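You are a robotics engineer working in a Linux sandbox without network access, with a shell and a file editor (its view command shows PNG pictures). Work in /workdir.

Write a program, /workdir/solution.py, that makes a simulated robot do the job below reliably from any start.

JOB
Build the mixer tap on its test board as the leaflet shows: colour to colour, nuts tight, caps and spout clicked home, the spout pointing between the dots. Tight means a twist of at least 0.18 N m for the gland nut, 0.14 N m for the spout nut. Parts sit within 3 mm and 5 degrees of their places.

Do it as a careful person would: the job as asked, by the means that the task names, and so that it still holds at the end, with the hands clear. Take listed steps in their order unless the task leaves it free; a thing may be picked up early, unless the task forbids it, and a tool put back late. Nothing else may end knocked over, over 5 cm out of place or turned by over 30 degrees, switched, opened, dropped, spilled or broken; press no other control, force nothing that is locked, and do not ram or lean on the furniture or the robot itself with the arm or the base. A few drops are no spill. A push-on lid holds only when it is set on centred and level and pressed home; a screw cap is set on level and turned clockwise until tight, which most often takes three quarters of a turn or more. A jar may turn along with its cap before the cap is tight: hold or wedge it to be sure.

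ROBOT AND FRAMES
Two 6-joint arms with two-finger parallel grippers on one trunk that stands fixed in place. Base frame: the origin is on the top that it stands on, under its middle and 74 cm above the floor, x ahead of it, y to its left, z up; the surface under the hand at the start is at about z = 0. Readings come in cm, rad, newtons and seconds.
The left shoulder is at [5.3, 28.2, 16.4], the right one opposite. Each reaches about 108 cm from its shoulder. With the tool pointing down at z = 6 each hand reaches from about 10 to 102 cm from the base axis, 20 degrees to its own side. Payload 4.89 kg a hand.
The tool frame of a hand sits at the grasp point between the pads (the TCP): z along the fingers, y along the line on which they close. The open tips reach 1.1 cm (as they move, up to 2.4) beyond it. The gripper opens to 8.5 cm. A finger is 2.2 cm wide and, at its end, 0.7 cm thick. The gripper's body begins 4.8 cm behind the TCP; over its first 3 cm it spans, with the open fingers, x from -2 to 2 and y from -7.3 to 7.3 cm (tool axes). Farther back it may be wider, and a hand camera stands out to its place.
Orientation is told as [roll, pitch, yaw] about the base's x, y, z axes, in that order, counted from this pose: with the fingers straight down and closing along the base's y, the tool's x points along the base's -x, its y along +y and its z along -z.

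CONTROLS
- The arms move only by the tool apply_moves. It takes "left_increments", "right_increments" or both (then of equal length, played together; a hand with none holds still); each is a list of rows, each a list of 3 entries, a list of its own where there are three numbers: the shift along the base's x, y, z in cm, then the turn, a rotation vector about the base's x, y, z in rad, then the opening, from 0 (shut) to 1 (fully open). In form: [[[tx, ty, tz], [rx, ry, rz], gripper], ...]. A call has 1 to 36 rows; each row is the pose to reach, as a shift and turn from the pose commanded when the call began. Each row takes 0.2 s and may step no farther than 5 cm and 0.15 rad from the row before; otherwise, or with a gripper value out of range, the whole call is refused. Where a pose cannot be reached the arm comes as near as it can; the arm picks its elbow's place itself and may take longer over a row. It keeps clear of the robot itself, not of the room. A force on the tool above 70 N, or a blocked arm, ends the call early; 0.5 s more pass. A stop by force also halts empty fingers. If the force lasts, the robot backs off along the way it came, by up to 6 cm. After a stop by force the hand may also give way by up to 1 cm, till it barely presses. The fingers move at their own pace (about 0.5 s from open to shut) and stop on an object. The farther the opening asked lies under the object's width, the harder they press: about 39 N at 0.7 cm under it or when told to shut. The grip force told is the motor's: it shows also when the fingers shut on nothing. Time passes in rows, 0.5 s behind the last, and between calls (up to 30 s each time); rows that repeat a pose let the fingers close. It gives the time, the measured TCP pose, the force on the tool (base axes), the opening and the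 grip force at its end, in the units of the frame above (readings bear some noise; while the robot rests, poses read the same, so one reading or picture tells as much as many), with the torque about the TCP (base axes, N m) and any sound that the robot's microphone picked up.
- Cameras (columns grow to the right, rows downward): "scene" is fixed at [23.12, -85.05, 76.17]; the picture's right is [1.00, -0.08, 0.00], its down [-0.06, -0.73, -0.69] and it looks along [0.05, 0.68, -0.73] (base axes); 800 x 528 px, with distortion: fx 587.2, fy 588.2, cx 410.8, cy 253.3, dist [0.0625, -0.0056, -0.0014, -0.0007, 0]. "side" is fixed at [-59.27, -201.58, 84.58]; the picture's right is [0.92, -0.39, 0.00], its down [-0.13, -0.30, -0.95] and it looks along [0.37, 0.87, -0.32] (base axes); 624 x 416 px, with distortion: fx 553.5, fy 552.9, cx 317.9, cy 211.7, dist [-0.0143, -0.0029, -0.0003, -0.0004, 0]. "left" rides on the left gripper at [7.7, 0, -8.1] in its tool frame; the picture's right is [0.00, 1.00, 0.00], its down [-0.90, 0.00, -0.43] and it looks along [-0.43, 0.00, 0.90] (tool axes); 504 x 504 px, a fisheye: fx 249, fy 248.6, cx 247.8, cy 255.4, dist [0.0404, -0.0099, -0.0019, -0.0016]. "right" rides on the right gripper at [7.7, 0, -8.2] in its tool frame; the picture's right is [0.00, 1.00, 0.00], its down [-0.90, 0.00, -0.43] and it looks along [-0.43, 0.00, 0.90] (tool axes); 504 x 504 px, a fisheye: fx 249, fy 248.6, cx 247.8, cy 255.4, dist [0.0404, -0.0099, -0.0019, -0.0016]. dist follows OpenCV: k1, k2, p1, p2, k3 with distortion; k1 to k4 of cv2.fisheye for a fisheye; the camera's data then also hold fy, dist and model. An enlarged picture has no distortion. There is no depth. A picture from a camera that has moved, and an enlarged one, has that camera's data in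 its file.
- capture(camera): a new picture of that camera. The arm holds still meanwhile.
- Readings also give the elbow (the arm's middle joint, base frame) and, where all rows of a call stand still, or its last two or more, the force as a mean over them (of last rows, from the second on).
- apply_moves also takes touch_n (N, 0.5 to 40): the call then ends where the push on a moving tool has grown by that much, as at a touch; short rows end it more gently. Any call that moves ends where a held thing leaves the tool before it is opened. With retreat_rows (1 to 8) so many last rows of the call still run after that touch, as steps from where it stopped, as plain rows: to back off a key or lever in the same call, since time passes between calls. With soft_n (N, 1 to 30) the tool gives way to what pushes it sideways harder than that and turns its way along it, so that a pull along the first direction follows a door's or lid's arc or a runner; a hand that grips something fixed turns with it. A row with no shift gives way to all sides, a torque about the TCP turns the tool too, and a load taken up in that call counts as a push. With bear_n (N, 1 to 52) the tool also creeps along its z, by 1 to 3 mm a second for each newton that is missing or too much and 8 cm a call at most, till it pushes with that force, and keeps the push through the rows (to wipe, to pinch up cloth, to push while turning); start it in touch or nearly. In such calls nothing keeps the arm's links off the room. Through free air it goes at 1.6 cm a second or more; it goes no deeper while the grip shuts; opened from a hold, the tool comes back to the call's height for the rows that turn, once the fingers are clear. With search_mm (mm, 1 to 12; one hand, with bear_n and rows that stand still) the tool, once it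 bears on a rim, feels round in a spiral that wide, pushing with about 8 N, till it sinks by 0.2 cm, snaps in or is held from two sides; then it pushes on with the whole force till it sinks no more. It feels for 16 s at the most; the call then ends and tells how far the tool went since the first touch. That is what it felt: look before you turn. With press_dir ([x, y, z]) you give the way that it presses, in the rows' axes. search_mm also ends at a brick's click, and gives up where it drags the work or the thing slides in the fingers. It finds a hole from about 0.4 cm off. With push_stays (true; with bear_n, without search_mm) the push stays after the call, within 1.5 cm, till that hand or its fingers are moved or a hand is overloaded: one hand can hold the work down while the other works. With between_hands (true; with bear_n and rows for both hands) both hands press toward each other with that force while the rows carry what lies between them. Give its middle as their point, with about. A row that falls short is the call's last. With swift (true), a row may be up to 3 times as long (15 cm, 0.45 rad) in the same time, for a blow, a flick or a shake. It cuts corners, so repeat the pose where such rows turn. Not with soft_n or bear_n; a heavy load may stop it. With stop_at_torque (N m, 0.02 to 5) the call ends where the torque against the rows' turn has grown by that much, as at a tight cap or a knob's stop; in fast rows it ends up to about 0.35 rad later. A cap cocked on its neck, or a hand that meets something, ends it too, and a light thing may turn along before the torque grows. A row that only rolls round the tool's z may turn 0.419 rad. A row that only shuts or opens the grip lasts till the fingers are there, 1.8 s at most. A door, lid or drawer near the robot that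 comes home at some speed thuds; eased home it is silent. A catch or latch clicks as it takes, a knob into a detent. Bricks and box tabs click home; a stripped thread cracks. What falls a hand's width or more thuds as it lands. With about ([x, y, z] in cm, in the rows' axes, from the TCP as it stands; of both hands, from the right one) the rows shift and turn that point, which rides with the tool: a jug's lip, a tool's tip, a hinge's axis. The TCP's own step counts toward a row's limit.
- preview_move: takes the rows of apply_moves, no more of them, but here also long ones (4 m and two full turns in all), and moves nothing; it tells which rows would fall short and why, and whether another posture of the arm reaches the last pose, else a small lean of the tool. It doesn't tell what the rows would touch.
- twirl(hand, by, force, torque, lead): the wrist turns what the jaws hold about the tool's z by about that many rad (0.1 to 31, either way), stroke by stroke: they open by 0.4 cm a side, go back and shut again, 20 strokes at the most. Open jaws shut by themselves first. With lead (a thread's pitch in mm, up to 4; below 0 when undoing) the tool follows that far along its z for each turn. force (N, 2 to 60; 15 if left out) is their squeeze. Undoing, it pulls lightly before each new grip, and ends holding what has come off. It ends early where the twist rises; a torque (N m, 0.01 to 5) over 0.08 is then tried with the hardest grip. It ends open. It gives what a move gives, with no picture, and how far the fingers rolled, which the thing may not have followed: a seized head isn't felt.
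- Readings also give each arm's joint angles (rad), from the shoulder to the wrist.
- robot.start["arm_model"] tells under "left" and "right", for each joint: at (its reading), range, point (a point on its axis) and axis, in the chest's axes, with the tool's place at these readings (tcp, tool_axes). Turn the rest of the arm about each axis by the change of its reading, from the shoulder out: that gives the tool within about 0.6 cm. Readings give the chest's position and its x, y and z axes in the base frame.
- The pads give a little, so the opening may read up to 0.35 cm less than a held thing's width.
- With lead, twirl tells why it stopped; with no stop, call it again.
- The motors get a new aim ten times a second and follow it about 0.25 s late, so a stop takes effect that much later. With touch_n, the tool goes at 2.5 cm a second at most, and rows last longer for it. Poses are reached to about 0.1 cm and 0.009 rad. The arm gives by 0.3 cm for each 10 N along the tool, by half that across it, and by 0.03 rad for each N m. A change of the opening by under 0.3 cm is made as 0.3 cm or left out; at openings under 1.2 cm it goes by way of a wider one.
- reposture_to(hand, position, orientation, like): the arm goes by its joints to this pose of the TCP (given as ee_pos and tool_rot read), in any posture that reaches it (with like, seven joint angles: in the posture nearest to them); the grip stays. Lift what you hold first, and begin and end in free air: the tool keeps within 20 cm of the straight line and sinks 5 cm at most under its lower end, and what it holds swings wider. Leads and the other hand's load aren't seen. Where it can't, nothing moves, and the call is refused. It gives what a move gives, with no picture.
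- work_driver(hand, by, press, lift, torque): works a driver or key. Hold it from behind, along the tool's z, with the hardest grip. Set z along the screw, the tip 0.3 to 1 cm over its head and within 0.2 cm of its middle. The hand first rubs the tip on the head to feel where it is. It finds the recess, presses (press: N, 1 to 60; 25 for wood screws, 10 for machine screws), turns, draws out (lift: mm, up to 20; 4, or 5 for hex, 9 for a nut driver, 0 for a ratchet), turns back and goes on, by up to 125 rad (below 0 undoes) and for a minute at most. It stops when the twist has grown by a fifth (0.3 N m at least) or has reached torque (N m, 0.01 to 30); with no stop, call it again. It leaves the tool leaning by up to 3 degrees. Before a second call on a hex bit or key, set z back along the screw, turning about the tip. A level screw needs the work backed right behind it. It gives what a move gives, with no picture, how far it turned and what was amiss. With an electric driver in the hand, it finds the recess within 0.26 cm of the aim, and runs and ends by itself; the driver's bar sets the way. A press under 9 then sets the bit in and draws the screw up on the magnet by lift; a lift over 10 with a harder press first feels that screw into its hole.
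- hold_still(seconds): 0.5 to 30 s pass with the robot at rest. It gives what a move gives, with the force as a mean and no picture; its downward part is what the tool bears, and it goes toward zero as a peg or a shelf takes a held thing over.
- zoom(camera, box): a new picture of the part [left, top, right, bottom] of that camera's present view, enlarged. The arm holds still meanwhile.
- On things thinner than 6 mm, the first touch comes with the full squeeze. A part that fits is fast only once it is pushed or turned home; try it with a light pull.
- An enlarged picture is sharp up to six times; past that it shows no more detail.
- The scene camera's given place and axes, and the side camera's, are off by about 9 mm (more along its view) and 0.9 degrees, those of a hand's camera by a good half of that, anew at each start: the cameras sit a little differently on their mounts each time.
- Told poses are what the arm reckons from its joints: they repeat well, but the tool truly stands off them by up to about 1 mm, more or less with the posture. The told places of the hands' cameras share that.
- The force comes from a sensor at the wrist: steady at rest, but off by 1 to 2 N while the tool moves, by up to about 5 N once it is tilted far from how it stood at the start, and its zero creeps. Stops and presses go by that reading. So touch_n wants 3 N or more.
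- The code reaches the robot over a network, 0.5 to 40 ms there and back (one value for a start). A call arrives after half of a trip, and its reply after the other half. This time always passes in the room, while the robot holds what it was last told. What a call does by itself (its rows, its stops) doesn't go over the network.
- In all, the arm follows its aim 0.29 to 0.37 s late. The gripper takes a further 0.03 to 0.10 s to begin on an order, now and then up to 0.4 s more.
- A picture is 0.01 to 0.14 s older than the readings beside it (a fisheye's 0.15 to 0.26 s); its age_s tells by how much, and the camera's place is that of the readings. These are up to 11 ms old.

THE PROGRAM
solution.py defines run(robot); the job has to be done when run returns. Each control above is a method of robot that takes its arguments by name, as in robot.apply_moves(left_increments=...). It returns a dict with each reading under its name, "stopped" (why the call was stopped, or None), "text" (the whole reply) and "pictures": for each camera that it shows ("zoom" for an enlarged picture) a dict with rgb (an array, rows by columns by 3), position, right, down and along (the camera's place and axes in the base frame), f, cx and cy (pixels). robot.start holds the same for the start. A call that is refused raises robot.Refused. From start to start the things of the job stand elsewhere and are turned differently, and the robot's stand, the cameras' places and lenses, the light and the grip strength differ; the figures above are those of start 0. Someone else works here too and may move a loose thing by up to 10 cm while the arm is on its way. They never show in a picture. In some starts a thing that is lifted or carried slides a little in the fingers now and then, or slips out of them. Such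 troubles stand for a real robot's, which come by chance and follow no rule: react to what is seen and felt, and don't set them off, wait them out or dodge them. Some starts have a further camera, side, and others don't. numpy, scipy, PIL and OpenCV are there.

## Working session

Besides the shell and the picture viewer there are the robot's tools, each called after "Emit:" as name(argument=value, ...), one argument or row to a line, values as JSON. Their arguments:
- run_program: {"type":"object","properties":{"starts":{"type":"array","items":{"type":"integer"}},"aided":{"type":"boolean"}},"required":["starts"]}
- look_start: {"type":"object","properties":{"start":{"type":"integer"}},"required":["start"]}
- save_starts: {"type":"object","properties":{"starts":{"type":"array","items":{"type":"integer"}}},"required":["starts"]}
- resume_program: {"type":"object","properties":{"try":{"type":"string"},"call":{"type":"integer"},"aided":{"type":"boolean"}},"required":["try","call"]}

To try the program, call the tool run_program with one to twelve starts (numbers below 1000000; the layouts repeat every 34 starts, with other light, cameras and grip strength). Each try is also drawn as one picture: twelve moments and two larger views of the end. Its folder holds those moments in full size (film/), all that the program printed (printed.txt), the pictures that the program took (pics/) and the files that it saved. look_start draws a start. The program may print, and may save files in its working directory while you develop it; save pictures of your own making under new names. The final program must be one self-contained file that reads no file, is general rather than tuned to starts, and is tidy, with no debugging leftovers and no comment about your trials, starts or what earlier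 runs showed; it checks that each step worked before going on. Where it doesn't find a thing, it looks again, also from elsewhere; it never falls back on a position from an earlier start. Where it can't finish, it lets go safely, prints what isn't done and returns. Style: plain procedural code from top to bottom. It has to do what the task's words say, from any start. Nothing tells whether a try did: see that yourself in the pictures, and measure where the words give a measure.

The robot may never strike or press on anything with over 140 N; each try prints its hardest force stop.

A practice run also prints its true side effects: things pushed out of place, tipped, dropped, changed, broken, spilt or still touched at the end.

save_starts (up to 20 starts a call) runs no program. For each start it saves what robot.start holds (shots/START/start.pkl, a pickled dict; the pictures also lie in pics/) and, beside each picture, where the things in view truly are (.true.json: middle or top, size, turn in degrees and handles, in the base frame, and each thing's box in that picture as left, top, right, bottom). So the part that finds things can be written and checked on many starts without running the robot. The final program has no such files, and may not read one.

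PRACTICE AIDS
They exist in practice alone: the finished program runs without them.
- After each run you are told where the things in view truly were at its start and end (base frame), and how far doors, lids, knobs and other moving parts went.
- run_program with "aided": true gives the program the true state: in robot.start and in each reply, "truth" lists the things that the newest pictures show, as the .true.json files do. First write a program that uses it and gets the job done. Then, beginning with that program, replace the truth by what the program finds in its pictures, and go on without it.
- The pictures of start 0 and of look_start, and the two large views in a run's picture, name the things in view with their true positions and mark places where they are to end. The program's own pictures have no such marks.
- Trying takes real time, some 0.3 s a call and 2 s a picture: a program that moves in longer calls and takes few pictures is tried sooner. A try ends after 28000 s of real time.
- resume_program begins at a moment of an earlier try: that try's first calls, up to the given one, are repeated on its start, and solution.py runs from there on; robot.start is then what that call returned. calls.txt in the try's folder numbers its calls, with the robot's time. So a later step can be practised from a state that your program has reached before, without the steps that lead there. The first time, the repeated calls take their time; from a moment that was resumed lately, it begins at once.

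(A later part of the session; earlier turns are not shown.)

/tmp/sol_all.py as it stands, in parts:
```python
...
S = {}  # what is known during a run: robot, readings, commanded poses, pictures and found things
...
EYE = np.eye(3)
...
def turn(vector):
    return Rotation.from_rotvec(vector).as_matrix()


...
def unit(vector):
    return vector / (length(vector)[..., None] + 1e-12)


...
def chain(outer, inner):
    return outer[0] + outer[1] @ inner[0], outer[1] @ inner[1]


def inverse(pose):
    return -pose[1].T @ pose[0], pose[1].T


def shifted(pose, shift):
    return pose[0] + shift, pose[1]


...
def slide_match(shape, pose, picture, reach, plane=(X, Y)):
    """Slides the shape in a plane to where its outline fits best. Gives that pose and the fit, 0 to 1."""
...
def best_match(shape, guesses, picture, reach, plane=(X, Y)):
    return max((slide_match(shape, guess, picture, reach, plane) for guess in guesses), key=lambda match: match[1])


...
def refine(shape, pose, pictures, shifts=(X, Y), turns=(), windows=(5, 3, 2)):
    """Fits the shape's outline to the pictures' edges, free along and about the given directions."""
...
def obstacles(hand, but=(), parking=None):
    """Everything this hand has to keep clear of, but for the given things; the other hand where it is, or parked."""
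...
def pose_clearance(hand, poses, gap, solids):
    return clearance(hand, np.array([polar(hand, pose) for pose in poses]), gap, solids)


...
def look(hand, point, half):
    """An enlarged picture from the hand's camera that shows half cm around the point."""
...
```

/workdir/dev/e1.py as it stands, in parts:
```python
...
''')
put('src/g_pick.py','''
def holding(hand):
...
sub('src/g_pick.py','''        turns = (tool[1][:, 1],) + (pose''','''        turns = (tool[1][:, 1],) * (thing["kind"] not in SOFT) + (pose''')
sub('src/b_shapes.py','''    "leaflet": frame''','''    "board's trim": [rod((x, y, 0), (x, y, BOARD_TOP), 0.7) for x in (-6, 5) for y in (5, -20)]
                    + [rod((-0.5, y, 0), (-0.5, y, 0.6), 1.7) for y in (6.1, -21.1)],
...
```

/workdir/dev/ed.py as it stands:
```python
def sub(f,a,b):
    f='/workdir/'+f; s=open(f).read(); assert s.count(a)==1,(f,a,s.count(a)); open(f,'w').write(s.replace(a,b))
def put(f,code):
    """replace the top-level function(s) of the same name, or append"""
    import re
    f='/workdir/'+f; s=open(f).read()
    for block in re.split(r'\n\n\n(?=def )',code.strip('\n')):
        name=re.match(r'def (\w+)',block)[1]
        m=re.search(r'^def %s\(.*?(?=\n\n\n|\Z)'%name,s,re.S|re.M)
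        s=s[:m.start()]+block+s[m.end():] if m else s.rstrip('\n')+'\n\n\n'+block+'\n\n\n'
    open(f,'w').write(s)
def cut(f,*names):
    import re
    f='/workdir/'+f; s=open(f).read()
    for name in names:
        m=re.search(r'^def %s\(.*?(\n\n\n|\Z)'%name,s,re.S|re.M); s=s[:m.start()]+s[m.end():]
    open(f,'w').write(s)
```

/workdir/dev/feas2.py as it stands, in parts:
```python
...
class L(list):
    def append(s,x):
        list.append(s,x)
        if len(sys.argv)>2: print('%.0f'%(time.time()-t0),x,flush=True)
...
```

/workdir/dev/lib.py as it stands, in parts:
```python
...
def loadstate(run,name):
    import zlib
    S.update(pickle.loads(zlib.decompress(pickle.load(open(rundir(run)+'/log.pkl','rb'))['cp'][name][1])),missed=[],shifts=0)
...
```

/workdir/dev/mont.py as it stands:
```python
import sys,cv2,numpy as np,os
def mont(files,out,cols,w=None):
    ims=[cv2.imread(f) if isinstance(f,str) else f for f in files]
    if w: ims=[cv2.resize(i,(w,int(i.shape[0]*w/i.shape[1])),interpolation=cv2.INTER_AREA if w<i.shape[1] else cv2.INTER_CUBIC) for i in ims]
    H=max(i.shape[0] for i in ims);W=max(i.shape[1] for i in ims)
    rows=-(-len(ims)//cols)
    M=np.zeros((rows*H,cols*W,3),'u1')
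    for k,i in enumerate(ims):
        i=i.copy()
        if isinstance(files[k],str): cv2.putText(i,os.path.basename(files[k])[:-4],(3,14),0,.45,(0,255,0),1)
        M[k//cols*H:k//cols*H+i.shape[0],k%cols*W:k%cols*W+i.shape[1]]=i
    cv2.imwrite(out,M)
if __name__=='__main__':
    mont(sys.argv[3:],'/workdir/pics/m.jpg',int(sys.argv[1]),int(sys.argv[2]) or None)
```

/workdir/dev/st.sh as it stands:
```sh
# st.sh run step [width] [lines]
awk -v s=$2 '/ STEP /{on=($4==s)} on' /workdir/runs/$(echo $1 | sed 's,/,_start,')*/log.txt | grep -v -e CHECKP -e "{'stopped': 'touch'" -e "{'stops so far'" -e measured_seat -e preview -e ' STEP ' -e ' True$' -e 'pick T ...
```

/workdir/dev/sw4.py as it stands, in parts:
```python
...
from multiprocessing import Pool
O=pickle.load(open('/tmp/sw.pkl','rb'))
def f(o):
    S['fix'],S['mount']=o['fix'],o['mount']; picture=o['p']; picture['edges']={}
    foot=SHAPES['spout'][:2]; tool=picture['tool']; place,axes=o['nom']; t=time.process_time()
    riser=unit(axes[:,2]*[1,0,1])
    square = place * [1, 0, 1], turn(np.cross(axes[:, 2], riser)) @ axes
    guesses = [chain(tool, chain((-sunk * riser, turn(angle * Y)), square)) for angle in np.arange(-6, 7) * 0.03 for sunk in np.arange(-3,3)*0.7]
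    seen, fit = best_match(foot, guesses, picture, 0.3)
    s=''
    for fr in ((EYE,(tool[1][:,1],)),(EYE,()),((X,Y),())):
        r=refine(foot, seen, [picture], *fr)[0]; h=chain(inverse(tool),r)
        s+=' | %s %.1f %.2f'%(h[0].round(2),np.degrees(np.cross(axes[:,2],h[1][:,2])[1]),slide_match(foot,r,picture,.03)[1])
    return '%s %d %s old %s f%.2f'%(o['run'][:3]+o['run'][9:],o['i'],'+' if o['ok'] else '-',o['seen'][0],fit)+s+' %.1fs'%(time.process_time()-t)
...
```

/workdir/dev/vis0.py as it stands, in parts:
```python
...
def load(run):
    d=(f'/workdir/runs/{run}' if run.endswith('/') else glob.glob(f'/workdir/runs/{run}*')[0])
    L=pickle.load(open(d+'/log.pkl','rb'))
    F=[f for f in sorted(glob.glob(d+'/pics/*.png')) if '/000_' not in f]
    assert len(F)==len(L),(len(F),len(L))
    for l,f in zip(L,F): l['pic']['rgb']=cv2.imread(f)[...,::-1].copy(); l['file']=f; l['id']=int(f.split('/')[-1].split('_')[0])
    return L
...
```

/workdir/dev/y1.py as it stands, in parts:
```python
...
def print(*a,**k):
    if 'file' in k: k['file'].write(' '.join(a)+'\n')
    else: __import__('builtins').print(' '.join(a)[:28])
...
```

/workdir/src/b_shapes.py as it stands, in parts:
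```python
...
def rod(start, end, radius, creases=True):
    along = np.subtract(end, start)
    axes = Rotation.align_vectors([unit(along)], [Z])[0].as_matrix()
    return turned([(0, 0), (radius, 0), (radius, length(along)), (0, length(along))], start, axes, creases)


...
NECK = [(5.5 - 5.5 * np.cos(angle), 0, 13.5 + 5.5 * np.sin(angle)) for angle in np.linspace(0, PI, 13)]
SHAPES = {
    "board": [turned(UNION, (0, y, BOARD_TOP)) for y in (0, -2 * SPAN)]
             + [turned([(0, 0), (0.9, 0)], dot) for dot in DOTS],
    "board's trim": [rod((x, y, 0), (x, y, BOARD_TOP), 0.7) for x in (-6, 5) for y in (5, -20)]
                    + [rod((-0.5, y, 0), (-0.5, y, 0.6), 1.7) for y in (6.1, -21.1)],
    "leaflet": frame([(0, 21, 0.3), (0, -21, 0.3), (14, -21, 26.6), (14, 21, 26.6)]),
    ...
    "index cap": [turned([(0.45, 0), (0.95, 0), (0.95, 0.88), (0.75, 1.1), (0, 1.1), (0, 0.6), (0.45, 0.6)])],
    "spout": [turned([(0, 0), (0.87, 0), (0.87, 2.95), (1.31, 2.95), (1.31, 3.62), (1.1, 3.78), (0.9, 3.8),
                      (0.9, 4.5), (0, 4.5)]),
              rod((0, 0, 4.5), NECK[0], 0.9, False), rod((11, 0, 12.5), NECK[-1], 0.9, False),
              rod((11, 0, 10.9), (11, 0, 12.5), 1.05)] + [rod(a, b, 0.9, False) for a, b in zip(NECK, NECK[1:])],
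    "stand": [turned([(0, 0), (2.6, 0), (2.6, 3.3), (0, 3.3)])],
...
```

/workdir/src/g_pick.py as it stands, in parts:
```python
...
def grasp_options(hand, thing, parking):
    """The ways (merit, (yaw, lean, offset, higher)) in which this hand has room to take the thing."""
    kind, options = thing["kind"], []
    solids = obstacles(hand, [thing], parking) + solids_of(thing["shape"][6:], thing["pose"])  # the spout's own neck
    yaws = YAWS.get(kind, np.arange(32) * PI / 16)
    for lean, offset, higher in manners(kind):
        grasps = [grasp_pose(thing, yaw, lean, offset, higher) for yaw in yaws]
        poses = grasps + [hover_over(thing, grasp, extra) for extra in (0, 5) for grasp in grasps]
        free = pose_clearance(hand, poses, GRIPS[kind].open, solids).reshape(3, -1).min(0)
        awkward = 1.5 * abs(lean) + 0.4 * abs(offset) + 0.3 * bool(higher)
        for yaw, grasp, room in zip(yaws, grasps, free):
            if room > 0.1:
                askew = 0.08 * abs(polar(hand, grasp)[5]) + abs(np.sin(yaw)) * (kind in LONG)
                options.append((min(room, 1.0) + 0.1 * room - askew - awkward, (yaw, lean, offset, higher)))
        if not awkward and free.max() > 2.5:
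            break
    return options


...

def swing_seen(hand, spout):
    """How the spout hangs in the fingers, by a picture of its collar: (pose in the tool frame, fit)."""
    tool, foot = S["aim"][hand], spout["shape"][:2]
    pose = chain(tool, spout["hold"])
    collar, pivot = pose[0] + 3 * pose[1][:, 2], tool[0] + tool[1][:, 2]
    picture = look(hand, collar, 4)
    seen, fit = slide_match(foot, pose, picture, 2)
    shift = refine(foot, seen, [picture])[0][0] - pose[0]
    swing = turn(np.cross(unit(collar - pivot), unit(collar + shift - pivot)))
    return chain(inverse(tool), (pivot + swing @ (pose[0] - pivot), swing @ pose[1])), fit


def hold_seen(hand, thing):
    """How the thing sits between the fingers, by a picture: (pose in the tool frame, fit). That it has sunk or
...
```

View /workdir/pics/m.jpg

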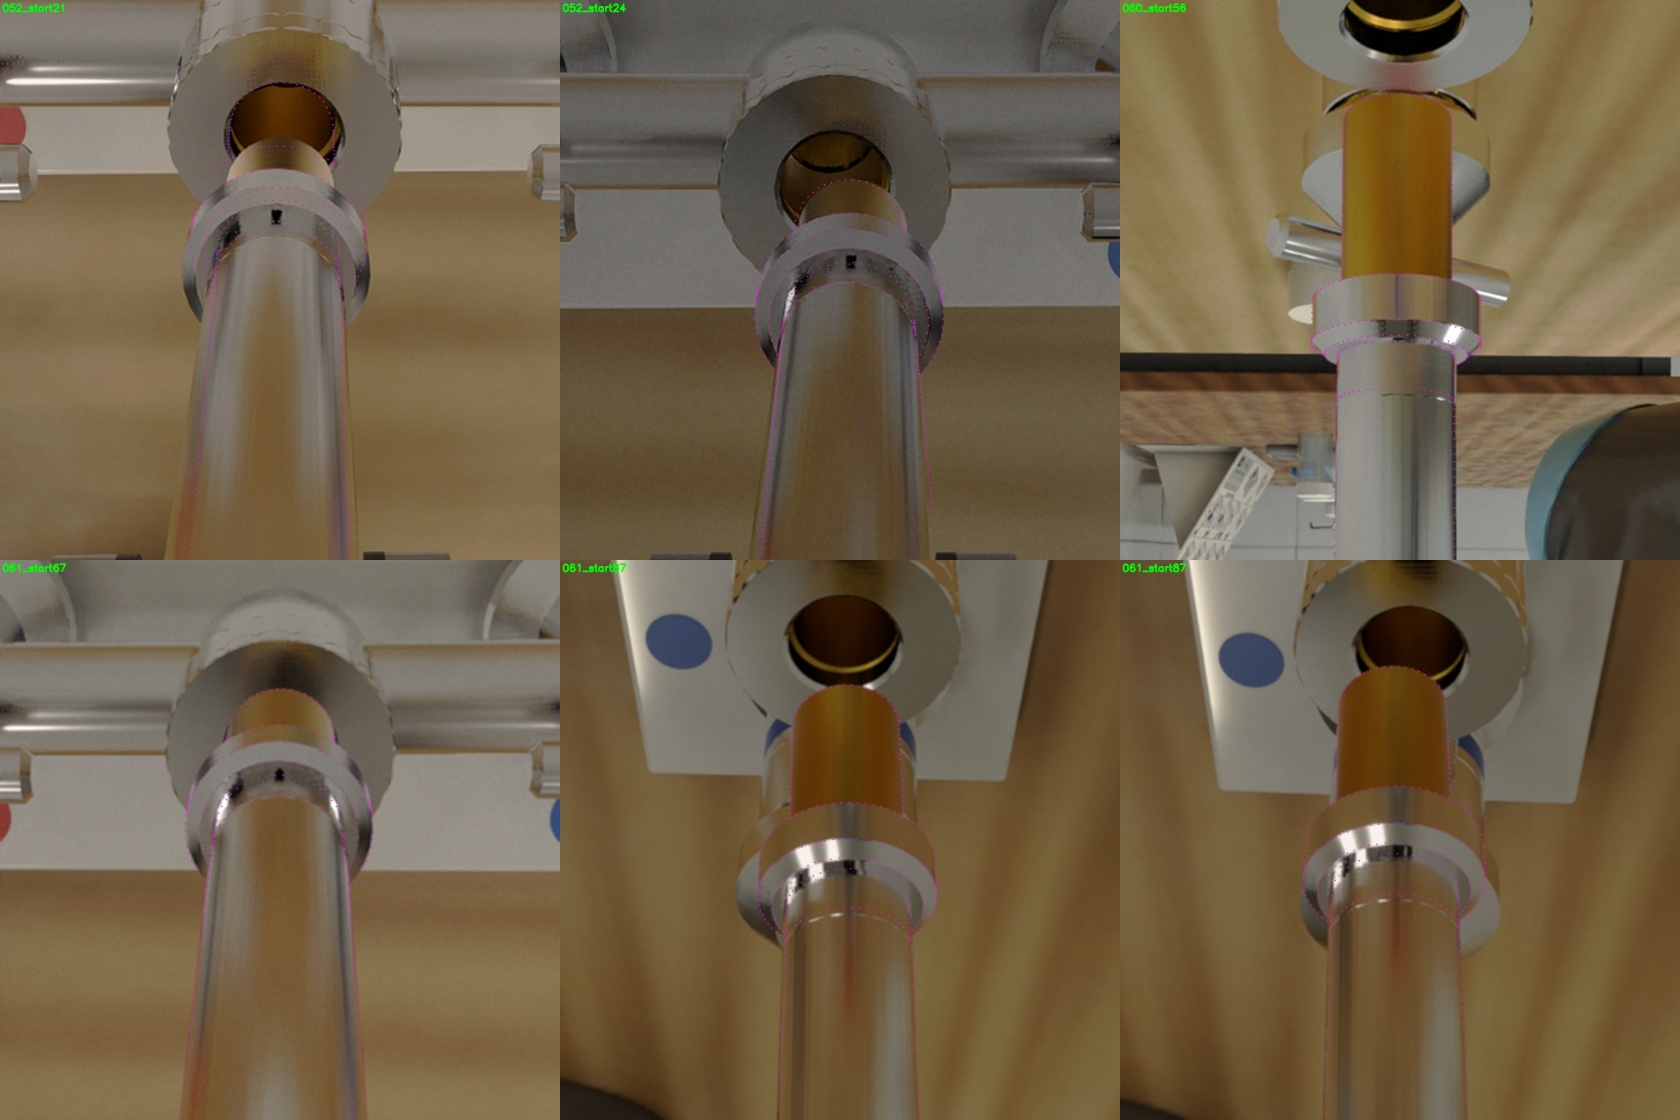

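```bash
cd /workdir/dev; grep -n 'shape"\]\[\|SHAPES\["spout"\]\[\|shape\[' ../src/*.py; python - <<'E'
from ed import *
sub('src/b_shapes.py','''(1.31, 3.62), (1.1, 3.78), (0.9, 3.8),
                      (0.9, 4.5), (0, 4.5)]),
              rod((0, 0, 4.5), NECK[0], 0.9, False), rod((11, 0, 12.5), NECK[-1], 0.9, False),
              rod((11, 0, 10.9), (11, 0, 12.5), 1.05)] + [rod(a, b, 0.9, False) for a, b in zip(NECK, NECK[1:])],''','''(1.31, 3.62), (1.1, 3.77), (0, 3.77)]),
              rod((0, 0, 3.3), (0, 0, 4.5), 0.9), rod((0, 0, 4.5), NECK[0], 0.9, False),
              rod((11, 0, 12.5), NECK[-1], 0.9, False), rod((11, 0, 10.9), (11, 0, 12.5), 1.05)]
             + [rod(a, b, 0.9, False) for a, b in zip(NECK, NECK[1:])],''')
sub('src/g_pick.py','thing["shape"][6:]','thing["shape"][7:]')
put('src/g_pick.py','''
def swing_seen(hand, spout):
    """How the spout hangs in the fingers, by a picture of its collar: (pose in the tool frame, fit). The pads keep
    it in their middle plane; in that it may have swung and slid."""
    tool, foot, (place, axes) = S["aim"][hand], spout["shape"][:3], spout["hold"]
    riser, jaws = unit(axes[:, 2] * [1, 0, 1]), tool[1][:, 1]
    squared = place * [1, 0, 1], turn(np.cross(axes[:, 2], riser)) @ axes
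    picture = look(hand, chain(tool, shifted(squared, 3 * riser))[0], 4)
    guesses = [chain(tool, chain((slide * riser, turn(swing * Y)), squared))
               for swing in np.arange(-6, 7) * 0.03 for slide in np.arange(-3, 2) * 0.6]
    seen, fit = best_match(foot, guesses, picture, 1.0, (unit(np.cross(jaws, Z)), 0.3 * jaws))
    return chain(inverse(tool), refine(foot, seen, [picture], EYE, (jaws,))[0]), fit
''')
E
cat > sw5.py <<'E'
import lib
from lib import *
from multiprocessing import Pool
O=pickle.load(open('/tmp/sw.pkl','rb'))
def f(o):
    S['fix'],S['mount']=o['fix'],o['mount']; p=o['p']; p['edges']={}; t=time.process_time()
    lib.look=lambda *a:p; S['aim']={p['hand']:p['tool']}
    h,fit=swing_seen(p['hand'],dict(shape=SHAPES['spout'],hold=o['nom']))
    return ('%s %d %s old %s f%.2f new %s %.1f %.1fs'%(o['run'][:3]+o['run'][9:],o['i'],'+' if o['ok'] else '-',o['seen'][0],fit,h[0].round(2),np.degrees(np.cross(o['nom'][1][:,2],h[1][:,2])[1]),time.process_time()-t)).replace('  ',' ')
with Pool(4) as P: print('\n'.join(P.map(f,O)))
E
python sw5.py
```

```text
../src/d_plan.py:55:        return np.dstack([centres, np.full(centres.shape[:2], radius)])
../src/d_plan.py:111:    return nearest.reshape(balls.shape[:-1])
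../src/d_plan.py:140:    moving = moving[:, :moving.shape[1] - len(S["load"][hand])]
../src/g_pick.py:55:    solids = obstacles(hand, [thing], parking) + solids_of(thing["shape"][6:], thing["pose"])  # the spout's own neck
../src/g_pick.py:120:    tool, foot = S["aim"][hand], spout["shape"][:2]
../src/g_recover.py:274:    foot = thing["shape"][0]["profile"][1, 0]
05221 196 - old [ 0.97 0.01 14.77] f0.40 new [ 0.93 -0.02 14.69] 6.5 1.7s
05221 212 + old [ 0.11 -0.03 15.01] f0.73 new [-0.02 -0.04 15. ] -0.2 1.7s
05224 198 - old [-0.75 -0.03 15.02] f0.70 new [-0.08 0.04 14.91] -0.3 1.8s
05224 209 + old [-0.44 0.07 15.02] f0.56 new [-0.06 0.14 14.42] -0.7 1.8s
05225 184 + old [ 0.03 0.05 15.01] f0.68 new [-0.03 -0.01 14.92] -0.2 1.7s
05226 193 + old [ 0.03 -0.01 15.01] f0.66 new [-0.1  0.03 15. ] -0.5 1.7s
05227 212 + old [ 0.07 0.02 15.01] f0.76 new [ 0.02 -0.01 14.91] 0.7 1.8s
05228 192 + old [ 0.06 0.01 15.01] f0.70 new [-0.08 0.02 14.91] -0.4 1.9s
05231 190 + old [-0.01 -0.02 15.01] f0.69 new [-0.1 -0.02 14.79] -0.5 1.8s
05232 215 + old [ 0.16 -0.06 15.01] f0.74 new [ 0.06 -0.04 14.9 ] 0.1 1.8s
05233 184 + old [ 0.2 -0.02 15.01] f0.78 new [ 0.06 -0.01 15.08] 0.5 1.9s
05441 189 + old [ 0.05 0.04 15.01] f0.69 new [ 0.02 -0.01 14.91] -0.2 1.9s
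05453 247 + old [ 5.06 0.17 10.11] f0.61 new [ 5.1  0.07 10.11] -0.1 1.6s
05534 216 + old [-0.12 -0.  15.01] f0.69 new [-0.07 -0.02 15.04] -0.1 1.8s
05535 183 + old [-0.05 -0.01 15.01] f0.72 new [-0.09 -0.02 15. ] -0.4 1.7s
05536 197 + old [-0.1  0.  15.01] f0.71 new [-0.08 -0.01 14.96] -0.1 1.8s
05537 184 + old [-0.08 0.05 15.01] f0.75 new [-0.02 0.03 14.96] 0.1 1.7s
05538 220 + old [ 0.01 -0.14 15.01] f0.70 new [-0.08 -0.09 14.96] -0.7 1.7s
05539 191 + old [-0.04 0.07 15.01] f0.66 new [-0.06 0.01 15.08] 0.2 1.6s
05540 344 + old [ 0.01 -0.02 15.01] f0.71 new [ 0.05 -0.01 14.98] -0.3 1.8s
05542 184 + old [-0.01 -0.04 15.01] f0.72 new [-0.01 -0.02 14.94] -0.2 1.7s
05543 202 + old [-0.17 -0.05 15.01] f0.71 new [-0.15 0.  15.02] -0.0 1.7s
05553 284 + old [ 4.9  0.26 10.19] f0.56 new [ 4.99 0.07 10.07] -0.0 1.8s
05645 295 + old [ 0.05 -0.01 15.01] f0.71 new [ 0.03 0.02 14.99] 0.2 1.8s
05646 270 + old [-0.08 -0.05 15.01] f0.76 new [-0.05 0.  15.04] -0.2 1.8s
05647 251 + old [-0.06 0.09 15.01] f0.72 new [-0.03 0.08 15.03] -0.1 1.8s
05648 266 + old [-0.2 -0.03 15.01] f0.65 new [-0.12 0.03 14.98] -0.2 1.9s
05649 266 + old [-0.1 -0.05 15.01] f0.71 new [-0.12 -0.04 15.02] -0.3 1.9s
06051 204 + old [ 7.65 -0.01 6.59] f0.59 new [7.71 0.04 6.5 ] -1.1 1.5s
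06052 180 + old [ 7.66 -0.05 6.52] f0.59 new [7.65 0.04 6.57] -0.8 1.5s
06056 207 + old [ 7.66 -0.1  6.57] f0.61 new [ 7.57 -0.03 6.62] -2.7 1.6s
06057 177 + old [ 7.61 -0.01 6.55] f0.55 new [ 7.63 -0.01 6.35] -0.7 1.7s
06078 191 + old [ 7.65 -0.05 6.53] f0.63 new [ 7.68 -0.02 6.42] -0.7 1.5s
061132 240 + old [ 0.54 0.01 15. ] f0.68 new [ 0.61 -0.05 15.03] 2.3 1.7s
06159 221 + old [-0.02 -0.06 15.01] f0.70 new [-0.05 -0.  14.98] -0.1 1.8s
06160 221 + old [-0.04 -0.  15.01] f0.71 new [-0.04 0.04 15.01] -0.6 1.8s
06161 189 + old [-0.2  0.1 15.01] f0.72 new [-0.14 0.04 14.96] 0.0 1.6s
06162 176 + old [-0.2 -0.01 15.01] f0.71 new [-0.13 -0.02 14.99] -0.1 1.8s
06163 253 + old [-0.04 0.09 15.01] f0.70 new [-0.08 0.02 15. ] -0.5 1.8s
06165 168 + old [ 0.02 -0.07 15.01] f0.71 new [-0.04 -0.02 15.06] -0.3 1.8s
06166 182 + old [-0.26 0.07 15.01] f0.64 new [-0.18 0.08 14.88] -0.5 1.7s
06167 169 - old [-0.11 0.06 15.01] f0.64 new [ 0.75 0.01 14.77] 3.0 1.7s
06167 170 - old [-0.12 -0.03 15.01] f0.65 new [ 0.77 -0.02 14.72] 3.6 1.8s
06167 171 - old [-0.1  0.05 15.01] f0.65 new [ 0.78 -0.03 14.8 ] 3.8 1.8s
06167 185 + old [6.19 0.02 8.36] f0.55 new [ 6.19 -0.01 8.47] 0.6 1.6s
06175 180 + old [-0.12 0.01 15.01] f0.69 new [-0.03 -0.03 14.95] 0.0 1.6s
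06187 250 - old [ 4.86 0.25 10.21] f0.53 new [4.99 0.04 9.88] -0.6 1.5s
06187 251 - old [ 4.86 0.27 10.21] f0.58 new [5.07 0.02 9.44] 1.0 1.6s
06187 252 + old [ 4.93 0.29 10.17] f0.56 new [5.07 0.06 9.73] 1.6 1.6s
06192 169 + old [-0.13 0.07 15.01] f0.62 new [-0.11 0.04 14.89] -0.4 1.7s
```

```bash
cd /workdir/dev; sh st.sh 052/21 18 200 12; cat > sw6.py <<'E'
import lib
from lib import *
O=pickle.load(open('/tmp/sw.pkl','rb')); o=O[0]
S['fix'],S['mount']=o['fix'],o['mount']; picture=o['p']; picture['edges']={}
foot=SHAPES['spout'][:3]; tool=picture['tool']; jaws=tool[1][:,1]; riser=o['nom'][1][:,2]
R=[]
for swing in np.arange(-10,11)*.03:
  for slide in np.arange(-3,4)*.6:
    g=chain(tool, chain((slide * riser, turn(swing * Y)), o['nom']))
    s,f=slide_match(foot,g,picture,3,(unit(np.cross(jaws, Z)), 0.1 * jaws)); R.append((f,swing,slide,chain(inverse(tool),s)[0],s))
R.sort(key=lambda r:-r[0])
for r in R[:5]: print(r[:4])
E
python sw6.py
```

```text
[937 p192] choose (sspou(30.1,39.4 y1 0.59) left (0 0 0 False) ([0.00 0.00 0.00] <0.0 0.0 0.0>))
[950 p195] measure (([30.97 39.56 0.30] <1.0 12.1 0.8>) 0.51)
[958 p196] hold_seen (([0.97 0.01 14.77] d<-0.1 16.2 -0.9>) 0.45) nominal ([0.00 0.00 15.01] d<-0.0 12.1 -0.8>) g 1.83 44.80
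[958 p196] still_held True ([0.97 0.01 14.77] d<-0.1 16.2 -0.9>)
[963 p196]  push 22.90 10 -> 2.58 25.48:4 25.46:9 25.48:2
[969 p196]  push 22.90 10 -> 2.56 25.47:4 25.44:9 25.46:2
[975 p196]  push 22.90 10 -> 2.57 25.45:4 25.46:9 25.47:-1
[981 p196]  push 22.90 10 -> 2.61 25.49:4 25.48:9 25.51:2
[987 p196]  push 22.90 10 -> 2.63 25.50:4 25.51:9 25.53:-0
[993 p196]  push 22.90 10 -> 2.62 25.51:4 25.51:10 25.52:-0
[999 p196]  push 22.90 10 -> 2.58 25.48:4 25.47:8 25.48:-1
[1005 p196]  push 22.90 10 -> 2.54 25.45:4 25.43:9 25.44:-1
(0.5693309064876618, np.float64(-0.18), np.float64(-0.6), array([-0.01 ,  0.035, 14.807]))
(0.5612388488397484, np.float64(-0.15), np.float64(-0.6), array([ 0.053,  0.035, 14.963]))
(0.5311260270815907, np.float64(-0.21), np.float64(-0.6), array([-0.07 ,  0.022, 14.638]))
(0.5214472345963397, np.float64(-0.12), np.float64(-0.6), array([ 0.117,  0.016, 15.106]))
(0.5209321075285647, np.float64(-0.18), np.float64(-1.2), array([-0.225,  0.02 , 15.467]))
```

```bash
cd /workdir/dev; python - <<'E'
from ed import *
sub('src/g_pick.py','best_match(foot, guesses, picture, 1.0, (unit(np.cross(jaws, Z)), 0.3 * jaws))','best_match(foot, guesses, picture, 0.3)')
sub('src/g_pick.py','riser, jaws = unit(axes[:, 2] * [1, 0, 1]), tool[1][:, 1]','riser = unit(axes[:, 2] * [1, 0, 1])')
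sub('src/g_pick.py','refine(foot, seen, [picture], EYE, (jaws,))','refine(foot, seen, [picture], EYE, (tool[1][:, 1],))')
E
python sw5.py | grep -e "^06[01]" -e "^05.53"; sed -n 1,246p ../src/d_plan.py
```

```text
05453 247 + old [ 5.06 0.17 10.11] f0.61 new [ 5.1  0.07 10.11] -0.1 1.0s
05553 284 + old [ 4.9  0.26 10.19] f0.55 new [ 4.99 0.07 10.01] -0.2 1.0s
06051 204 + old [ 7.65 -0.01 6.59] f0.59 new [7.71 0.04 6.5 ] -1.1 0.9s
06052 180 + old [ 7.66 -0.05 6.52] f0.59 new [7.65 0.04 6.57] -0.8 0.9s
06056 207 + old [ 7.66 -0.1  6.57] f0.61 new [ 7.57 -0.03 6.62] -2.7 1.1s
06057 177 + old [ 7.61 -0.01 6.55] f0.56 new [ 7.63 -0.01 6.35] -0.7 1.1s
06078 191 + old [ 7.65 -0.05 6.53] f0.63 new [ 7.68 -0.02 6.42] -0.7 1.0s
061132 240 + old [ 0.54 0.01 15. ] f0.68 new [ 0.61 -0.05 15.03] 2.3 1.1s
06159 221 + old [-0.02 -0.06 15.01] f0.70 new [-0.05 -0.  14.98] -0.1 1.2s
06160 221 + old [-0.04 -0.  15.01] f0.70 new [-0.04 0.04 15.01] -0.6 1.2s
06161 189 + old [-0.2  0.1 15.01] f0.71 new [-0.14 0.04 14.96] 0.0 1.0s
06162 176 + old [-0.2 -0.01 15.01] f0.68 new [-0.13 -0.02 14.99] -0.1 1.0s
06163 253 + old [-0.04 0.09 15.01] f0.69 new [-0.08 0.02 15. ] -0.5 1.0s
06165 168 + old [ 0.02 -0.07 15.01] f0.70 new [-0.04 -0.02 15.06] -0.3 1.0s
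06166 182 + old [-0.26 0.07 15.01] f0.62 new [-0.18 0.08 14.88] -0.5 1.0s
06167 169 - old [-0.11 0.06 15.01] f0.63 new [ 0.75 0.01 14.78] 3.0 1.1s
06167 170 - old [-0.12 -0.03 15.01] f0.64 new [ 0.77 -0.02 14.72] 3.6 1.1s
06167 171 - old [-0.1  0.05 15.01] f0.64 new [ 0.78 -0.03 14.8 ] 3.8 1.1s
06167 185 + old [6.19 0.02 8.36] f0.55 new [ 6.19 -0.01 8.47] 0.6 1.0s
06175 180 + old [-0.12 0.01 15.01] f0.68 new [-0.03 -0.03 14.95] 0.0 1.1s
06187 250 - old [ 4.86 0.25 10.21] f0.51 new [4.99 0.04 9.91] -0.5 1.1s
06187 251 - old [ 4.86 0.27 10.21] f0.54 new [5.06 0.02 9.49] 1.0 1.1s
06187 252 + old [ 4.93 0.29 10.17] f0.54 new [5.06 0.06 9.91] 2.0 1.0s
06192 169 + old [-0.13 0.07 15.01] f0.61 new [-0.11 0.04 14.89] -0.4 1.1s
# ---------------------------------------------------------------- arms, obstacles and paths

UPPER_ARM, FOREARM, WRIST_AHEAD, WRIST_INWARD, TOOL_LENGTH = 42.5, 39.2, 10.0, 13.4, 24.2


def shoulder(hand):
    return np.array([6.0, 42.0 * SIDE[hand], 16.4])


def polar(hand, pose):
    """A tool pose as (wrist radius, azimuth of the arm, wrist height, pitch, roll, yaw) in the arm's plane."""
    wrist = pose[0] - TOOL_LENGTH * pose[1][:, 2] - shoulder(hand)
    radius = max(length(wrist[:2]), WRIST_INWARD)
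    azimuth = wrap(heading(wrist) + SIDE[hand] * np.arcsin(WRIST_INWARD / radius))
    angles = Rotation.from_matrix(turn(-azimuth * Z) @ pose[1] @ DOWN).as_euler("YXZ")
    return np.r_[radius, azimuth, wrist[2], angles]


def arm_points(hand, path):
    """For rows of polar coordinates: elbow, forearm end, wrist, TCP, tool axes, inward direction, reachability."""
    radius, azimuth, height, pitch, _, yaw = path.T[:, :, None]
    ahead = np.cos(azimuth) * X + np.sin(azimuth) * Y
    inward = SIDE[hand] * np.cross(ahead, Z)
    out = np.sqrt(radius ** 2 - WRIST_INWARD ** 2)
    wrist = shoulder(hand) + out * ahead + WRIST_INWARD * inward + height * Z
    out, height = out - WRIST_AHEAD * np.cos(pitch), height + WRIST_AHEAD * np.sin(pitch)
    stretch = (out ** 2 + height ** 2 - UPPER_ARM ** 2 - FOREARM ** 2) / (2 * UPPER_ARM * FOREARM)
    bend = np.arccos(np.clip(stretch, -1, 1))
    lift = np.arctan2(out, height) - np.arctan2(FOREARM * np.sin(bend), UPPER_ARM + FOREARM * np.cos(bend))
    elbow = shoulder(hand) + UPPER_ARM * (np.sin(lift) * ahead + np.cos(lift) * Z)
    axes = turn(azimuth * Z) @ Rotation.from_euler("YXZ", path[:, 3:]).as_matrix() @ DOWN
    within = (bend > 0.3) & (bend < 2.82) & (abs(azimuth) < 2.93) & (abs(yaw) < 3.02) & (radius > 21.3)
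    end = shoulder(hand) + out * ahead + height * Z
    return elbow, end, wrist, wrist + TOOL_LENGTH * axes[:, :, 2], axes, inward, within


def gripper_balls(gap):
    """Balls (x, y, z, radius) that cover fingers, gripper, camera and wrist, in the tool frame."""
    side, tip = gap / 2, tip_reach(gap)
    half = [(x, side + 0.35, tip - 0.38, 0.38) for x in (-0.75, 0, 0.75)]
    half += [(x, side + 0.68, tip - back, 0.68) for x in (-0.5, 0.5) for back in (1.2, 2.2, 3.2)]
    half += [(0, side + 1.9, tip - 4.9, 1.5), (0, 3.7 + 0.58 * side, -4.6 - 0.45 * side, 1.7),
             (0, 4.7 + 0.2 * side, -6.3 - 0.56 * side, 1.9), (7.9, 1.0, -9.7, 2.5)]
    middle = [(0, 0, -7.5, 2.7), (-3.8, 0, -9.7, 2.6)] + [(0, 0, z, 4.4) for z in (-11, -15, -19, -23, -26.5)]
    return np.vstack([half, np.array(half) * [1, -1, 1, 1], middle])


def arm_balls(hand, path, gap):
    """Balls that cover the upper arm, the forearm and the hand with its load, for each row of the path."""
    elbow, end, wrist, tcp, axes, inward, _ = arm_points(hand, path)
    root = shoulder(hand) + 0 * elbow

    def link(start, stop, radius, count):
        centres = np.linspace(start, stop, count, axis=1)
        return np.dstack([centres, np.full(centres.shape[:2], radius)])

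    rim = [4.2 * (np.cos(angle) * Z + np.sin(angle) * np.cross(Z, inward)) for angle in np.arange(5) * PI / 5]
    upper = np.hstack([link(root + 7 * inward, root + 14 * inward, 7.2, 3),
                       *(link(root + 18 * inward - spoke, root + 18 * inward + spoke, 3.1, 2) for spoke in rim),
                       link(root + 13.8 * inward, elbow + 13.8 * inward, 5.6, 10),
                       link(elbow + inward, elbow + 15 * inward, 7.0, 3)])
    fore = np.hstack([link(elbow + 0.7 * inward, end + 0.7 * inward, np.linspace(5.6, 7.3, 10), 10),
                      link(end - 1.5 * inward, end + WRIST_INWARD * inward, 5.2, 4),
                      link(1.2 * (end + WRIST_INWARD * inward) - 0.2 * wrist, wrist, 4.7, 3)])
    local = np.vstack([gripper_balls(gap), S["load"][hand]])
    tool = np.dstack([tcp[:, None] + local[:, :3] @ axes.transpose(0, 2, 1), np.tile(local[:, 3], (len(path), 1))])
    return upper, fore, tool


def solid(centre, half=(0, 0, 0), axes=EYE, rim=0.0, ball=0.0):
    """An obstacle: a box, grown by rim about its z axis (a cylinder) and by ball all round."""
    return np.r_[centre, half, rim, ball, np.ravel(axes)]


def solids_of(shape, pose):
    """Two cylinders for each piece of the shape: its widest part and what stands on that."""
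    solids = []
    for piece in shape:
        radii, heights = piece["profile"].T
        waist = heights[radii > 0.7 * radii.max()].max()
        origin, axes = chain(pose, piece["pose"])
        for low, high in ((heights.min(), waist), (waist, heights.max())):
            if high > low:
                radius = radii[heights > low].max()
                solids.append(solid(origin + axes[:, 2] * (low + high) / 2, (0, 0, (high - low) / 2), axes, radius))
    return solids


def balls_of(cylinders):
    """Balls that fill the cylinders: a row for a slim one, a ring for a flat one."""
    balls = []
    for cylinder in cylinders:
        half, rim = cylinder[5:7]
        places = ([turn(k * PI / 4 * Z)[:, 0] * (rim - half) for k in range(8)] if half < 0.9 * rim
                  else np.linspace((rim - half) * Z, (half - rim) * Z, int(half / rim) + 2))
        balls += [np.r_[cylinder[:3] + cylinder[8:].reshape(3, 3) @ place, min(half, rim)] for place in places]
    return np.array(balls)


def gaps(balls, solids):
    """The free distance from each ball to the nearest solid."""
    solids = np.array(solids)
    flat = balls.reshape(-1, 4)
    bound = length(solids[:, 3:6]) + solids[:, 6] + solids[:, 7]
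    i, j = np.nonzero(cdist(flat[:, :3], solids[:, :3]) - flat[:, 3:] - bound < 4)
    beyond = np.maximum(abs(np.einsum("nk,nkl->nl", flat[i, :3] - solids[j, :3], solids[j, 8:].reshape(-1, 3, 3)))
                        - solids[j, 3:6], 0)
    apart = np.hypot(np.maximum(length(beyond[:, :2]) - solids[j, 6], 0), beyond[:, 2]) - solids[j, 7] - flat[i, 3]
    nearest = np.full(len(flat), 4.0)
    np.minimum.at(nearest, i, apart)
    return nearest.reshape(balls.shape[:-1])


def obstacles(hand, but=(), parking=None):
    """Everything this hand has to keep clear of, but for the given things; the other hand where it is, or parked."""
    other = OTHER[hand]
    solids = [solid(shoulder(h) * [1, 1, 0] + z * Z, (0, 0, z), rim=rim, ball=ball)
              for h in SIDE for z, rim, ball in ((1.9, 5.3, 4.6), (10.0, 2.5, 5.3))]
    solids += [solid((0, 0, 4), (0, 0, 4), rim=5.5), solid((-2, 0, 10), (8, 0, 0), ball=3.5),
               solid((-7, 0, 42), (0, 0, 33), turn(-0.25 * Y), ball=3.5)]
    balls = np.hstack(arm_balls(other, polar(other, parking or S["aim"][other])[None], S["gap"][other]))[0]
    solids += [solid(ball[:3], ball=ball[3] + (2.3 if ball[2] > 28 else 0.3)) for ball in balls]
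    for thing in S["things"] + S["missed"]:
        if not any(thing is spared for spared in but) and thing is not S["held"][hand]:
            solids += solids_of(thing["shape"], thing["pose"])
    return solids + S["fixtures"]


def without_base(hand, solids):
    solids = np.array(solids)
    return solids[length(solids[:, :2] - shoulder(hand)[:2]) > 1]


def clearance(hand, path, gap, solids):
    """The least free distance around the arm for each row of the path; below zero where it can't be taken."""
    upper, fore, tool = arm_balls(hand, path, gap)
    moving = np.hstack([fore, tool])
    free = np.minimum(gaps(moving, solids).min(1), gaps(upper, without_base(hand, solids)).min(1))
    own = np.array([(cdist(a[:, :3], b[:, :3]) - a[:, 3:] - b[:, 3]).min() for a, b in zip(tool, upper)])
    moving = moving[:, :moving.shape[1] - len(S["load"][hand])]
    table = np.where(moving[..., 3] > 1, moving[..., 2] - moving[..., 3], 4).min(1)
    return np.where(arm_points(hand, path)[-1][:, 0], np.min([free, own - 1.0, table], 0), -9.0)


def pose_clearance(hand, poses, gap, solids):
    return clearance(hand, np.array([polar(hand, pose) for pose in poses]), gap, solids)


def through(waypoints, step):
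    """Rows of polar coordinates through the waypoints, about step cm apart at the hand; half that on the way down."""
    rows = []
    for start, stop in zip(waypoints, waypoints[1:]):
        change = abs(stop - start)
        way = length(change[:3] * [1.45, max(start[0], stop[0]) * 1.3, 1 + (stop[2] < start[2])])
        way += TOOL_LENGTH * length(change[3:5])
        spin = abs(stop[1] + stop[5] - start[1] - start[5])
        spin += length(change[3:5]) + change[1] * length(stop[3:5] + start[3:5])
        count = int(np.ceil(max(way, 32 * spin) / step - 1e-4))
        rows += list(np.linspace(start, stop, count + 1)[1:])
    return np.array(rows or waypoints[-1:])


def can_swing(hand, start, goal, solids):
    """Whether the shoulder's housing, which sticks out sideways, has room to swing from one pose to the other.
    It wants more room on the way from the front than on the way back, so that it can always return."""
    path = np.linspace(polar(hand, start), polar(hand, goal), 100)
    free = gaps(arm_balls(hand, path, 0)[0][:, :13], without_base(hand, solids)).min(1)
    wanted = np.where(np.gradient(abs(path[:, 1])) > 0, 0.4, 0.25)
    return (free > np.minimum(free[0] - 0.1, wanted)).all()


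def way_out(hand, pose, gap, solids):
    """The polar coordinates of the pose and of a place near it from which the hand is free to rise."""
    room = pose_clearance(hand, [pose], gap, solids)[0]
    for shift in [np.zeros(3), -8 * pose[1][:, 2], *circle(4, 1)[::3], *circle(9, 2)[::3]]:
        way = [polar(hand, shifted(pose, step)) for step in (0, shift, shift + 14 * Z)]
        free = clearance(hand, through(way, 1.5), gap, solids)
        if free.min() > min(room - 0.1, 0.5) and free[-1] > 0.4:
            return way[:2]
    return way[:1]


def climb(point, height):
    """The polar waypoints up to this height of the wrist; a stretched arm has to draw in on the way."""
    ahead, over = WRIST_AHEAD * np.cos(point[3]), WRIST_AHEAD * np.sin(point[3])
    reach = np.sqrt((UPPER_ARM + FOREARM - 2) ** 2 - (height + over) ** 2) + ahead - 2
    if point[0] < reach or height < point[2] + 12:
        return [np.r_[point[:2], height, point[3:]]]
    return [np.r_[point[:2], point[2] + 12, point[3:]], np.r_[reach, point[1], height, point[3:]]]


def routes(hand, start, goal, gap, solids):
    """Yields the polar waypoints of clear ways between two poses (out, up, across, down, in), the shortest first.
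    A load stays low for as long as it can, so that it hasn't far to fall."""
    solids = solids + [solid(-5 * Z, (300, 300, 5.6))]
    if pose_clearance(hand, [goal], gap, solids)[0] < 0 or not can_swing(hand, start, goal, solids):
        return
    out, back = (way_out(hand, pose, gap, solids) for pose in (start, goal))
    ways = [[out[0], back[0]]] if length(goal[0] - start[0]) < 8 else []
    for radius in (None, 38, 55, 27):
        for rise in (0, 2, 4, 7, 11, 16, 22, 30):
            height = min(max(out[-1][2], back[-1][2]) + rise, 56)
            up, down = (climb(end, height) for end in (out[-1], back[-1]))
            detour = [np.r_[radius, point[1:]] for point in (up[-1], down[-1])] if radius else []
            ways.append([*out, *up, *detour, *down[::-1], *back[::-1]])

    def clear(way, wanted=0.2):
        free = clearance(hand, np.vstack([way[0], through(way, 2.0)]), gap, solids)
        ramp = 0.2 * wanted * np.maximum(np.arange(len(free)) - 1, 0) - 0.1
        return (free >= np.minimum(np.minimum(free[0] + ramp, free[-1] + ramp[::-1]), wanted)).all()

    for wanted in (1.0, 0.2):
        for way in ways:
            if clear(way, wanted):
                lower = lowered(way, len(out)) if S["held"][hand] and len(way) > 2 else ()
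                yield from islice((one for one in lower if clear(one, 1.0)), 1)
                yield way
    stops = stops_between(out[-1], back[-1])
    stops = stops[clearance(hand, stops, gap, solids) > 1][:40]
    firsts, lasts = ([stop for stop in stops if clear([*end, stop])] for end in (out, back))
    ways = sorted(([*out, *pair, *back[::-1]] for pair in product(firsts, lasts)), key=lambda way: len(through(way, 5)))
    yield from filter(clear, ways[:40])


def has_route(hand, start, goal, gap, solids):
    return next(routes(hand, start, goal, gap, solids), None) is not None


def lowered(way, top):
    """Yields the way with its first climb, which ends at waypoint top, put off till later."""
    for share in (0.9, 0.75, 0.6, 0.45, 0.3):
        for height in way[top - 1][2] + np.array([1.5, 5.0]):
            later = way[top] + share * (way[top + 1] - way[top])
            if height < later[2]:
                yield [*way[:top], *(np.r_[point[:2], height, point[3:]] for point in (way[top], later)),
                       later, *way[top + 1:]]


def stops_between(start, goal):
    """Polar waypoints strewn between two others, for where no plain way is clear."""
    shares = np.random.default_rng(0).random((120, 6))
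    stops = start + np.clip(2 * shares - 0.5, 0, 1) * (goal - start)
    stops[:, 0], stops[:, 2] = 25 + 55 * shares[:, 0], 10 + 46 * shares[:, 2]
    return stops
```

```bash
cd /workdir/dev; grep -n "^\[66[0-9] \|^\[67[0-4] " ../runs/061_start132/log.txt | grep preview | head -5; cat > t1.py <<'E'
from lib import *
loadstate('061_start132','n662'); h,g=S['goal']
print(S['aim'])
for z in (16.4,17,18,19,20,20.7):
    p=(np.r_[g[0][:2],z],S['aim'][h][1]); print(z,pose_clearance(h,[p],S['gap'][h],obstacles(h)))
E
python t1.py; grep -h "passed its limit" ../runs/05[2-9]*/log.txt ../runs/06*/log.txt | cut -c1-140
```

```text
{'left': (array([ 16.443, -27.429,  17.85 ]), array([[-0.32 ,  0.947,  0.   ],
       [ 0.947,  0.32 , -0.   ],
       [ 0.   ,  0.   , -1.   ]])), 'right': (array([-12.735, -77.344,  37.998]), array([[ 0.737,  0.676,  0.001],
       [ 0.676, -0.737, -0.   ],
       [ 0.001,  0.   , -1.   ]]))}
16.4 [0.03]
17 [0.629]
18 [1.397]
19 [0.552]
20 [-0.272]
20.7 [-0.833]
[178 p70] !! l apply [39.36 61.25 9.60] F [-1.10 0.30 1.80] g 3.99 {'stopped': 'the force on the tool passed its limit at 88 N (the readings
[201 p77] !! l apply [50.62 56.15 7.58] F [12.80 1.00 -6.80] g 3.88 {'stopped': 'the force on the tool passed its limit at 108 N (the readin
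[212 p80] !! l apply [45.81 59.45 8.50] F [43.50 23.30 5.80] g 4.27 {'stopped': 'the force on the tool passed its limit at 108 N (the readin
[217 p81] !! l apply [41.23 59.59 9.65] F [-0.50 -0.10 -0.80] g 3.99 {'stopped': 'the force on the tool passed its limit at 96 N (the readin
[222 p82] !! l apply [38.91 55.19 9.53] F [3.00 5.20 -3.10] g 3.95 {'stopped': 'the force on the tool passed its limit at 88 N (the readings
[224 p82] !! l apply [39.07 55.06 13.21] F [0.30 1.50 -1.40] g 3.99 {'stopped': 'the force on the tool passed its limit at 87 N (the reading
[226 p82] !! l apply [39.60 53.23 20.00] F [2.50 5.10 0.10] g 3.99 {'stopped': 'the force on the tool passed its limit at 83 N (the readings
[228 p82] !! l apply [39.46 53.15 20.24] F [2.70 4.10 -0.10] g 3.99 {'stopped': 'the force on the tool passed its limit at 82 N (the reading
[230 p82] !! l apply [39.41 53.07 20.44] F [2.50 3.90 0.80] g 3.99 {'stopped': 'the force on the tool passed its limit at 86 N (the readings
[232 p82] !! l apply [39.61 52.57 21.00] F [5.00 4.20 0.40] g 3.99 {'stopped': 'the force on the tool passed its limit at 114 N (the reading
[234 p82] !! l apply [39.64 52.19 21.68] F [0.50 7.50 3.70] g 3.11 {'stopped': 'the force on the tool passed its limit at 106 N (the reading
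[245 p85] !! l apply [39.80 49.00 20.98] F [-2.50 -3.40 3.50] g 4.27 {'stopped': 'the force on the tool passed its limit at 83 N (the readin
[275 p95] !! l apply [42.98 56.59 8.09] F [0.10 0.20 0.20] g 4.03 {'stopped': 'the force on the tool passed its limit at 98 N (the readings 
[283 p97] !! l apply [41.32 54.26 10.18] F [0.30 1.10 -0.30] g 4.03 {'stopped': 'the force on the tool passed its limit at 87 N (the reading
[403 p135] !! l apply [41.29 50.15 8.17] F [-3.60 0.80 1.80] g 4.03 {'stopped': 'the force on the tool passed its limit at 70 N (the reading
[405 p135] !! l apply [43.13 51.42 8.95] F [-5.60 2.10 1.00] g 4.03 {'stopped': 'the force on the tool passed its limit at 105 N (the readin
[429 p142] !! l apply [33.75 55.33 7.56] F [0.20 3.00 -0.80] g 4.09 {'stopped': 'the force on the tool passed its limit at 86 N (the reading
[434 p143] !! l apply [30.71 60.97 8.35] F [2.40 4.50 -0.80] g 4.03 {'stopped': 'the force on the tool passed its limit at 117 N (the readin
[436 p143] !! l apply [36.70 57.54 8.27] F [-2.60 2.30 2.10] g 4.09 {'stopped': 'the force on the tool passed its limit at 117 N (the readin
[438 p143] !! l apply [31.10 55.41 8.85] F [1.90 2.10 -1.50] g 4.03 {'stopped': 'the force on the tool passed its limit at 109 N (the readin
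[440 p143] !! l apply [32.94 60.54 8.69] F [5.70 7.10 1.90] g 4.03 {'stopped': 'the force on the tool passed its limit at 85 N (the readings
[442 p143] !! l apply [35.01 56.75 8.42] F [-1.40 2.20 0.00] g 4.03 {'stopped': 'the force on the tool passed its limit at 88 N (the reading
[444 p143] !! l apply [33.78 55.44 8.50] F [0.00 2.90 -0.10] g 4.09 {'stopped': 'the force on the tool passed its limit at 100 N (the readin
[446 p143] !! l apply [31.72 56.42 8.78] F [0.60 0.80 -0.70] g 4.03 {'stopped': 'the force on the tool passed its limit at 71 N (the reading
[448 p143] !! l apply [31.29 59.10 8.72] F [1.10 -1.60 -1.30] g 4.03 {'stopped': 'the force on the tool passed its limit at 117 N (the readi
[450 p143] !! l apply [33.17 54.24 15.02] F [-1.90 6.50 0.00] g 4.09 {'stopped': 'the force on the tool passed its limit at 85 N (the readin
[974 p240] !! r apply [32.83 41.57 7.01] F [-0.30 -2.80 -1.10] g 4.93 {'stopped': 'the force on the tool passed its limit at 109 N (the read
[976 p240] !! r apply [32.92 41.94 8.00] F [0.40 -1.60 2.30] g 4.97 {'stopped': 'the force on the tool passed its limit at 86 N (the reading
[978 p240] !! r apply [32.46 42.90 7.15] F [1.20 0.60 0.20] g 4.93 {'stopped': 'the force on the tool passed its limit at 80 N (the readings
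[1184 p277] !! r apply [29.70 44.16 7.96] F [-0.60 1.50 6.50] g 4.51 {'stopped': 'the force on the tool passed its limit at 104 N (the readi
[1311 p277] !! r apply [30.22 44.67 6.25] F [1.20 2.90 0.30] g 3.99 {'stopped': 'the force on the tool passed its limit at 84 N (the reading
[1313 p277] !! r apply [30.05 44.26 6.42] F [1.50 2.70 0.60] g 3.99 {'stopped': 'the force on the tool passed its limit at 85 N (the reading
[1315 p277] !! r apply [29.93 43.52 6.51] F [1.10 2.70 0.30] g 3.99 {'stopped': 'the force on the tool passed its limit at 115 N (the readin
[1317 p277] !! r apply [29.69 43.03 6.55] F [1.10 3.20 0.60] g 3.99 {'stopped': 'the force on the tool passed its limit at 99 N (the reading
[1321 p277] !! r apply [29.39 42.39 6.41] F [1.10 2.40 0.20] g 3.99 {'stopped': 'the force on the tool passed its limit at 93 N (the reading
[1324 p277] !! r apply [28.84 41.28 6.38] F [1.60 1.70 0.50] g 3.99 {'stopped': 'the force on the tool passed its limit at 93 N (the reading
[1636 p282] !! l apply [41.75 47.10 17.84] F [1.00 -0.40 0.50] g 5.28 {'stopped': 'the force on the tool passed its limit at 84 N (the readi
[1638 p282] !! l apply [39.21 50.39 17.89] F [-2.90 -1.80 1.90] g 5.39 {'stopped': 'the force on the tool passed its limit at 77 N (the read
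[1640 p282] !! l apply [38.46 50.96 15.47] F [-2.00 -4.10 5.30] g 6.44 {'stopped': 'the force on the tool passed its limit at 101 N (the rea
[598 p120] !! r apply [31.28 -5.07 12.98] F [0.50 -0.50 0.20] g 1.99 {'stopped': 'the force on the tool passed its limit at 70 N (the readin
```

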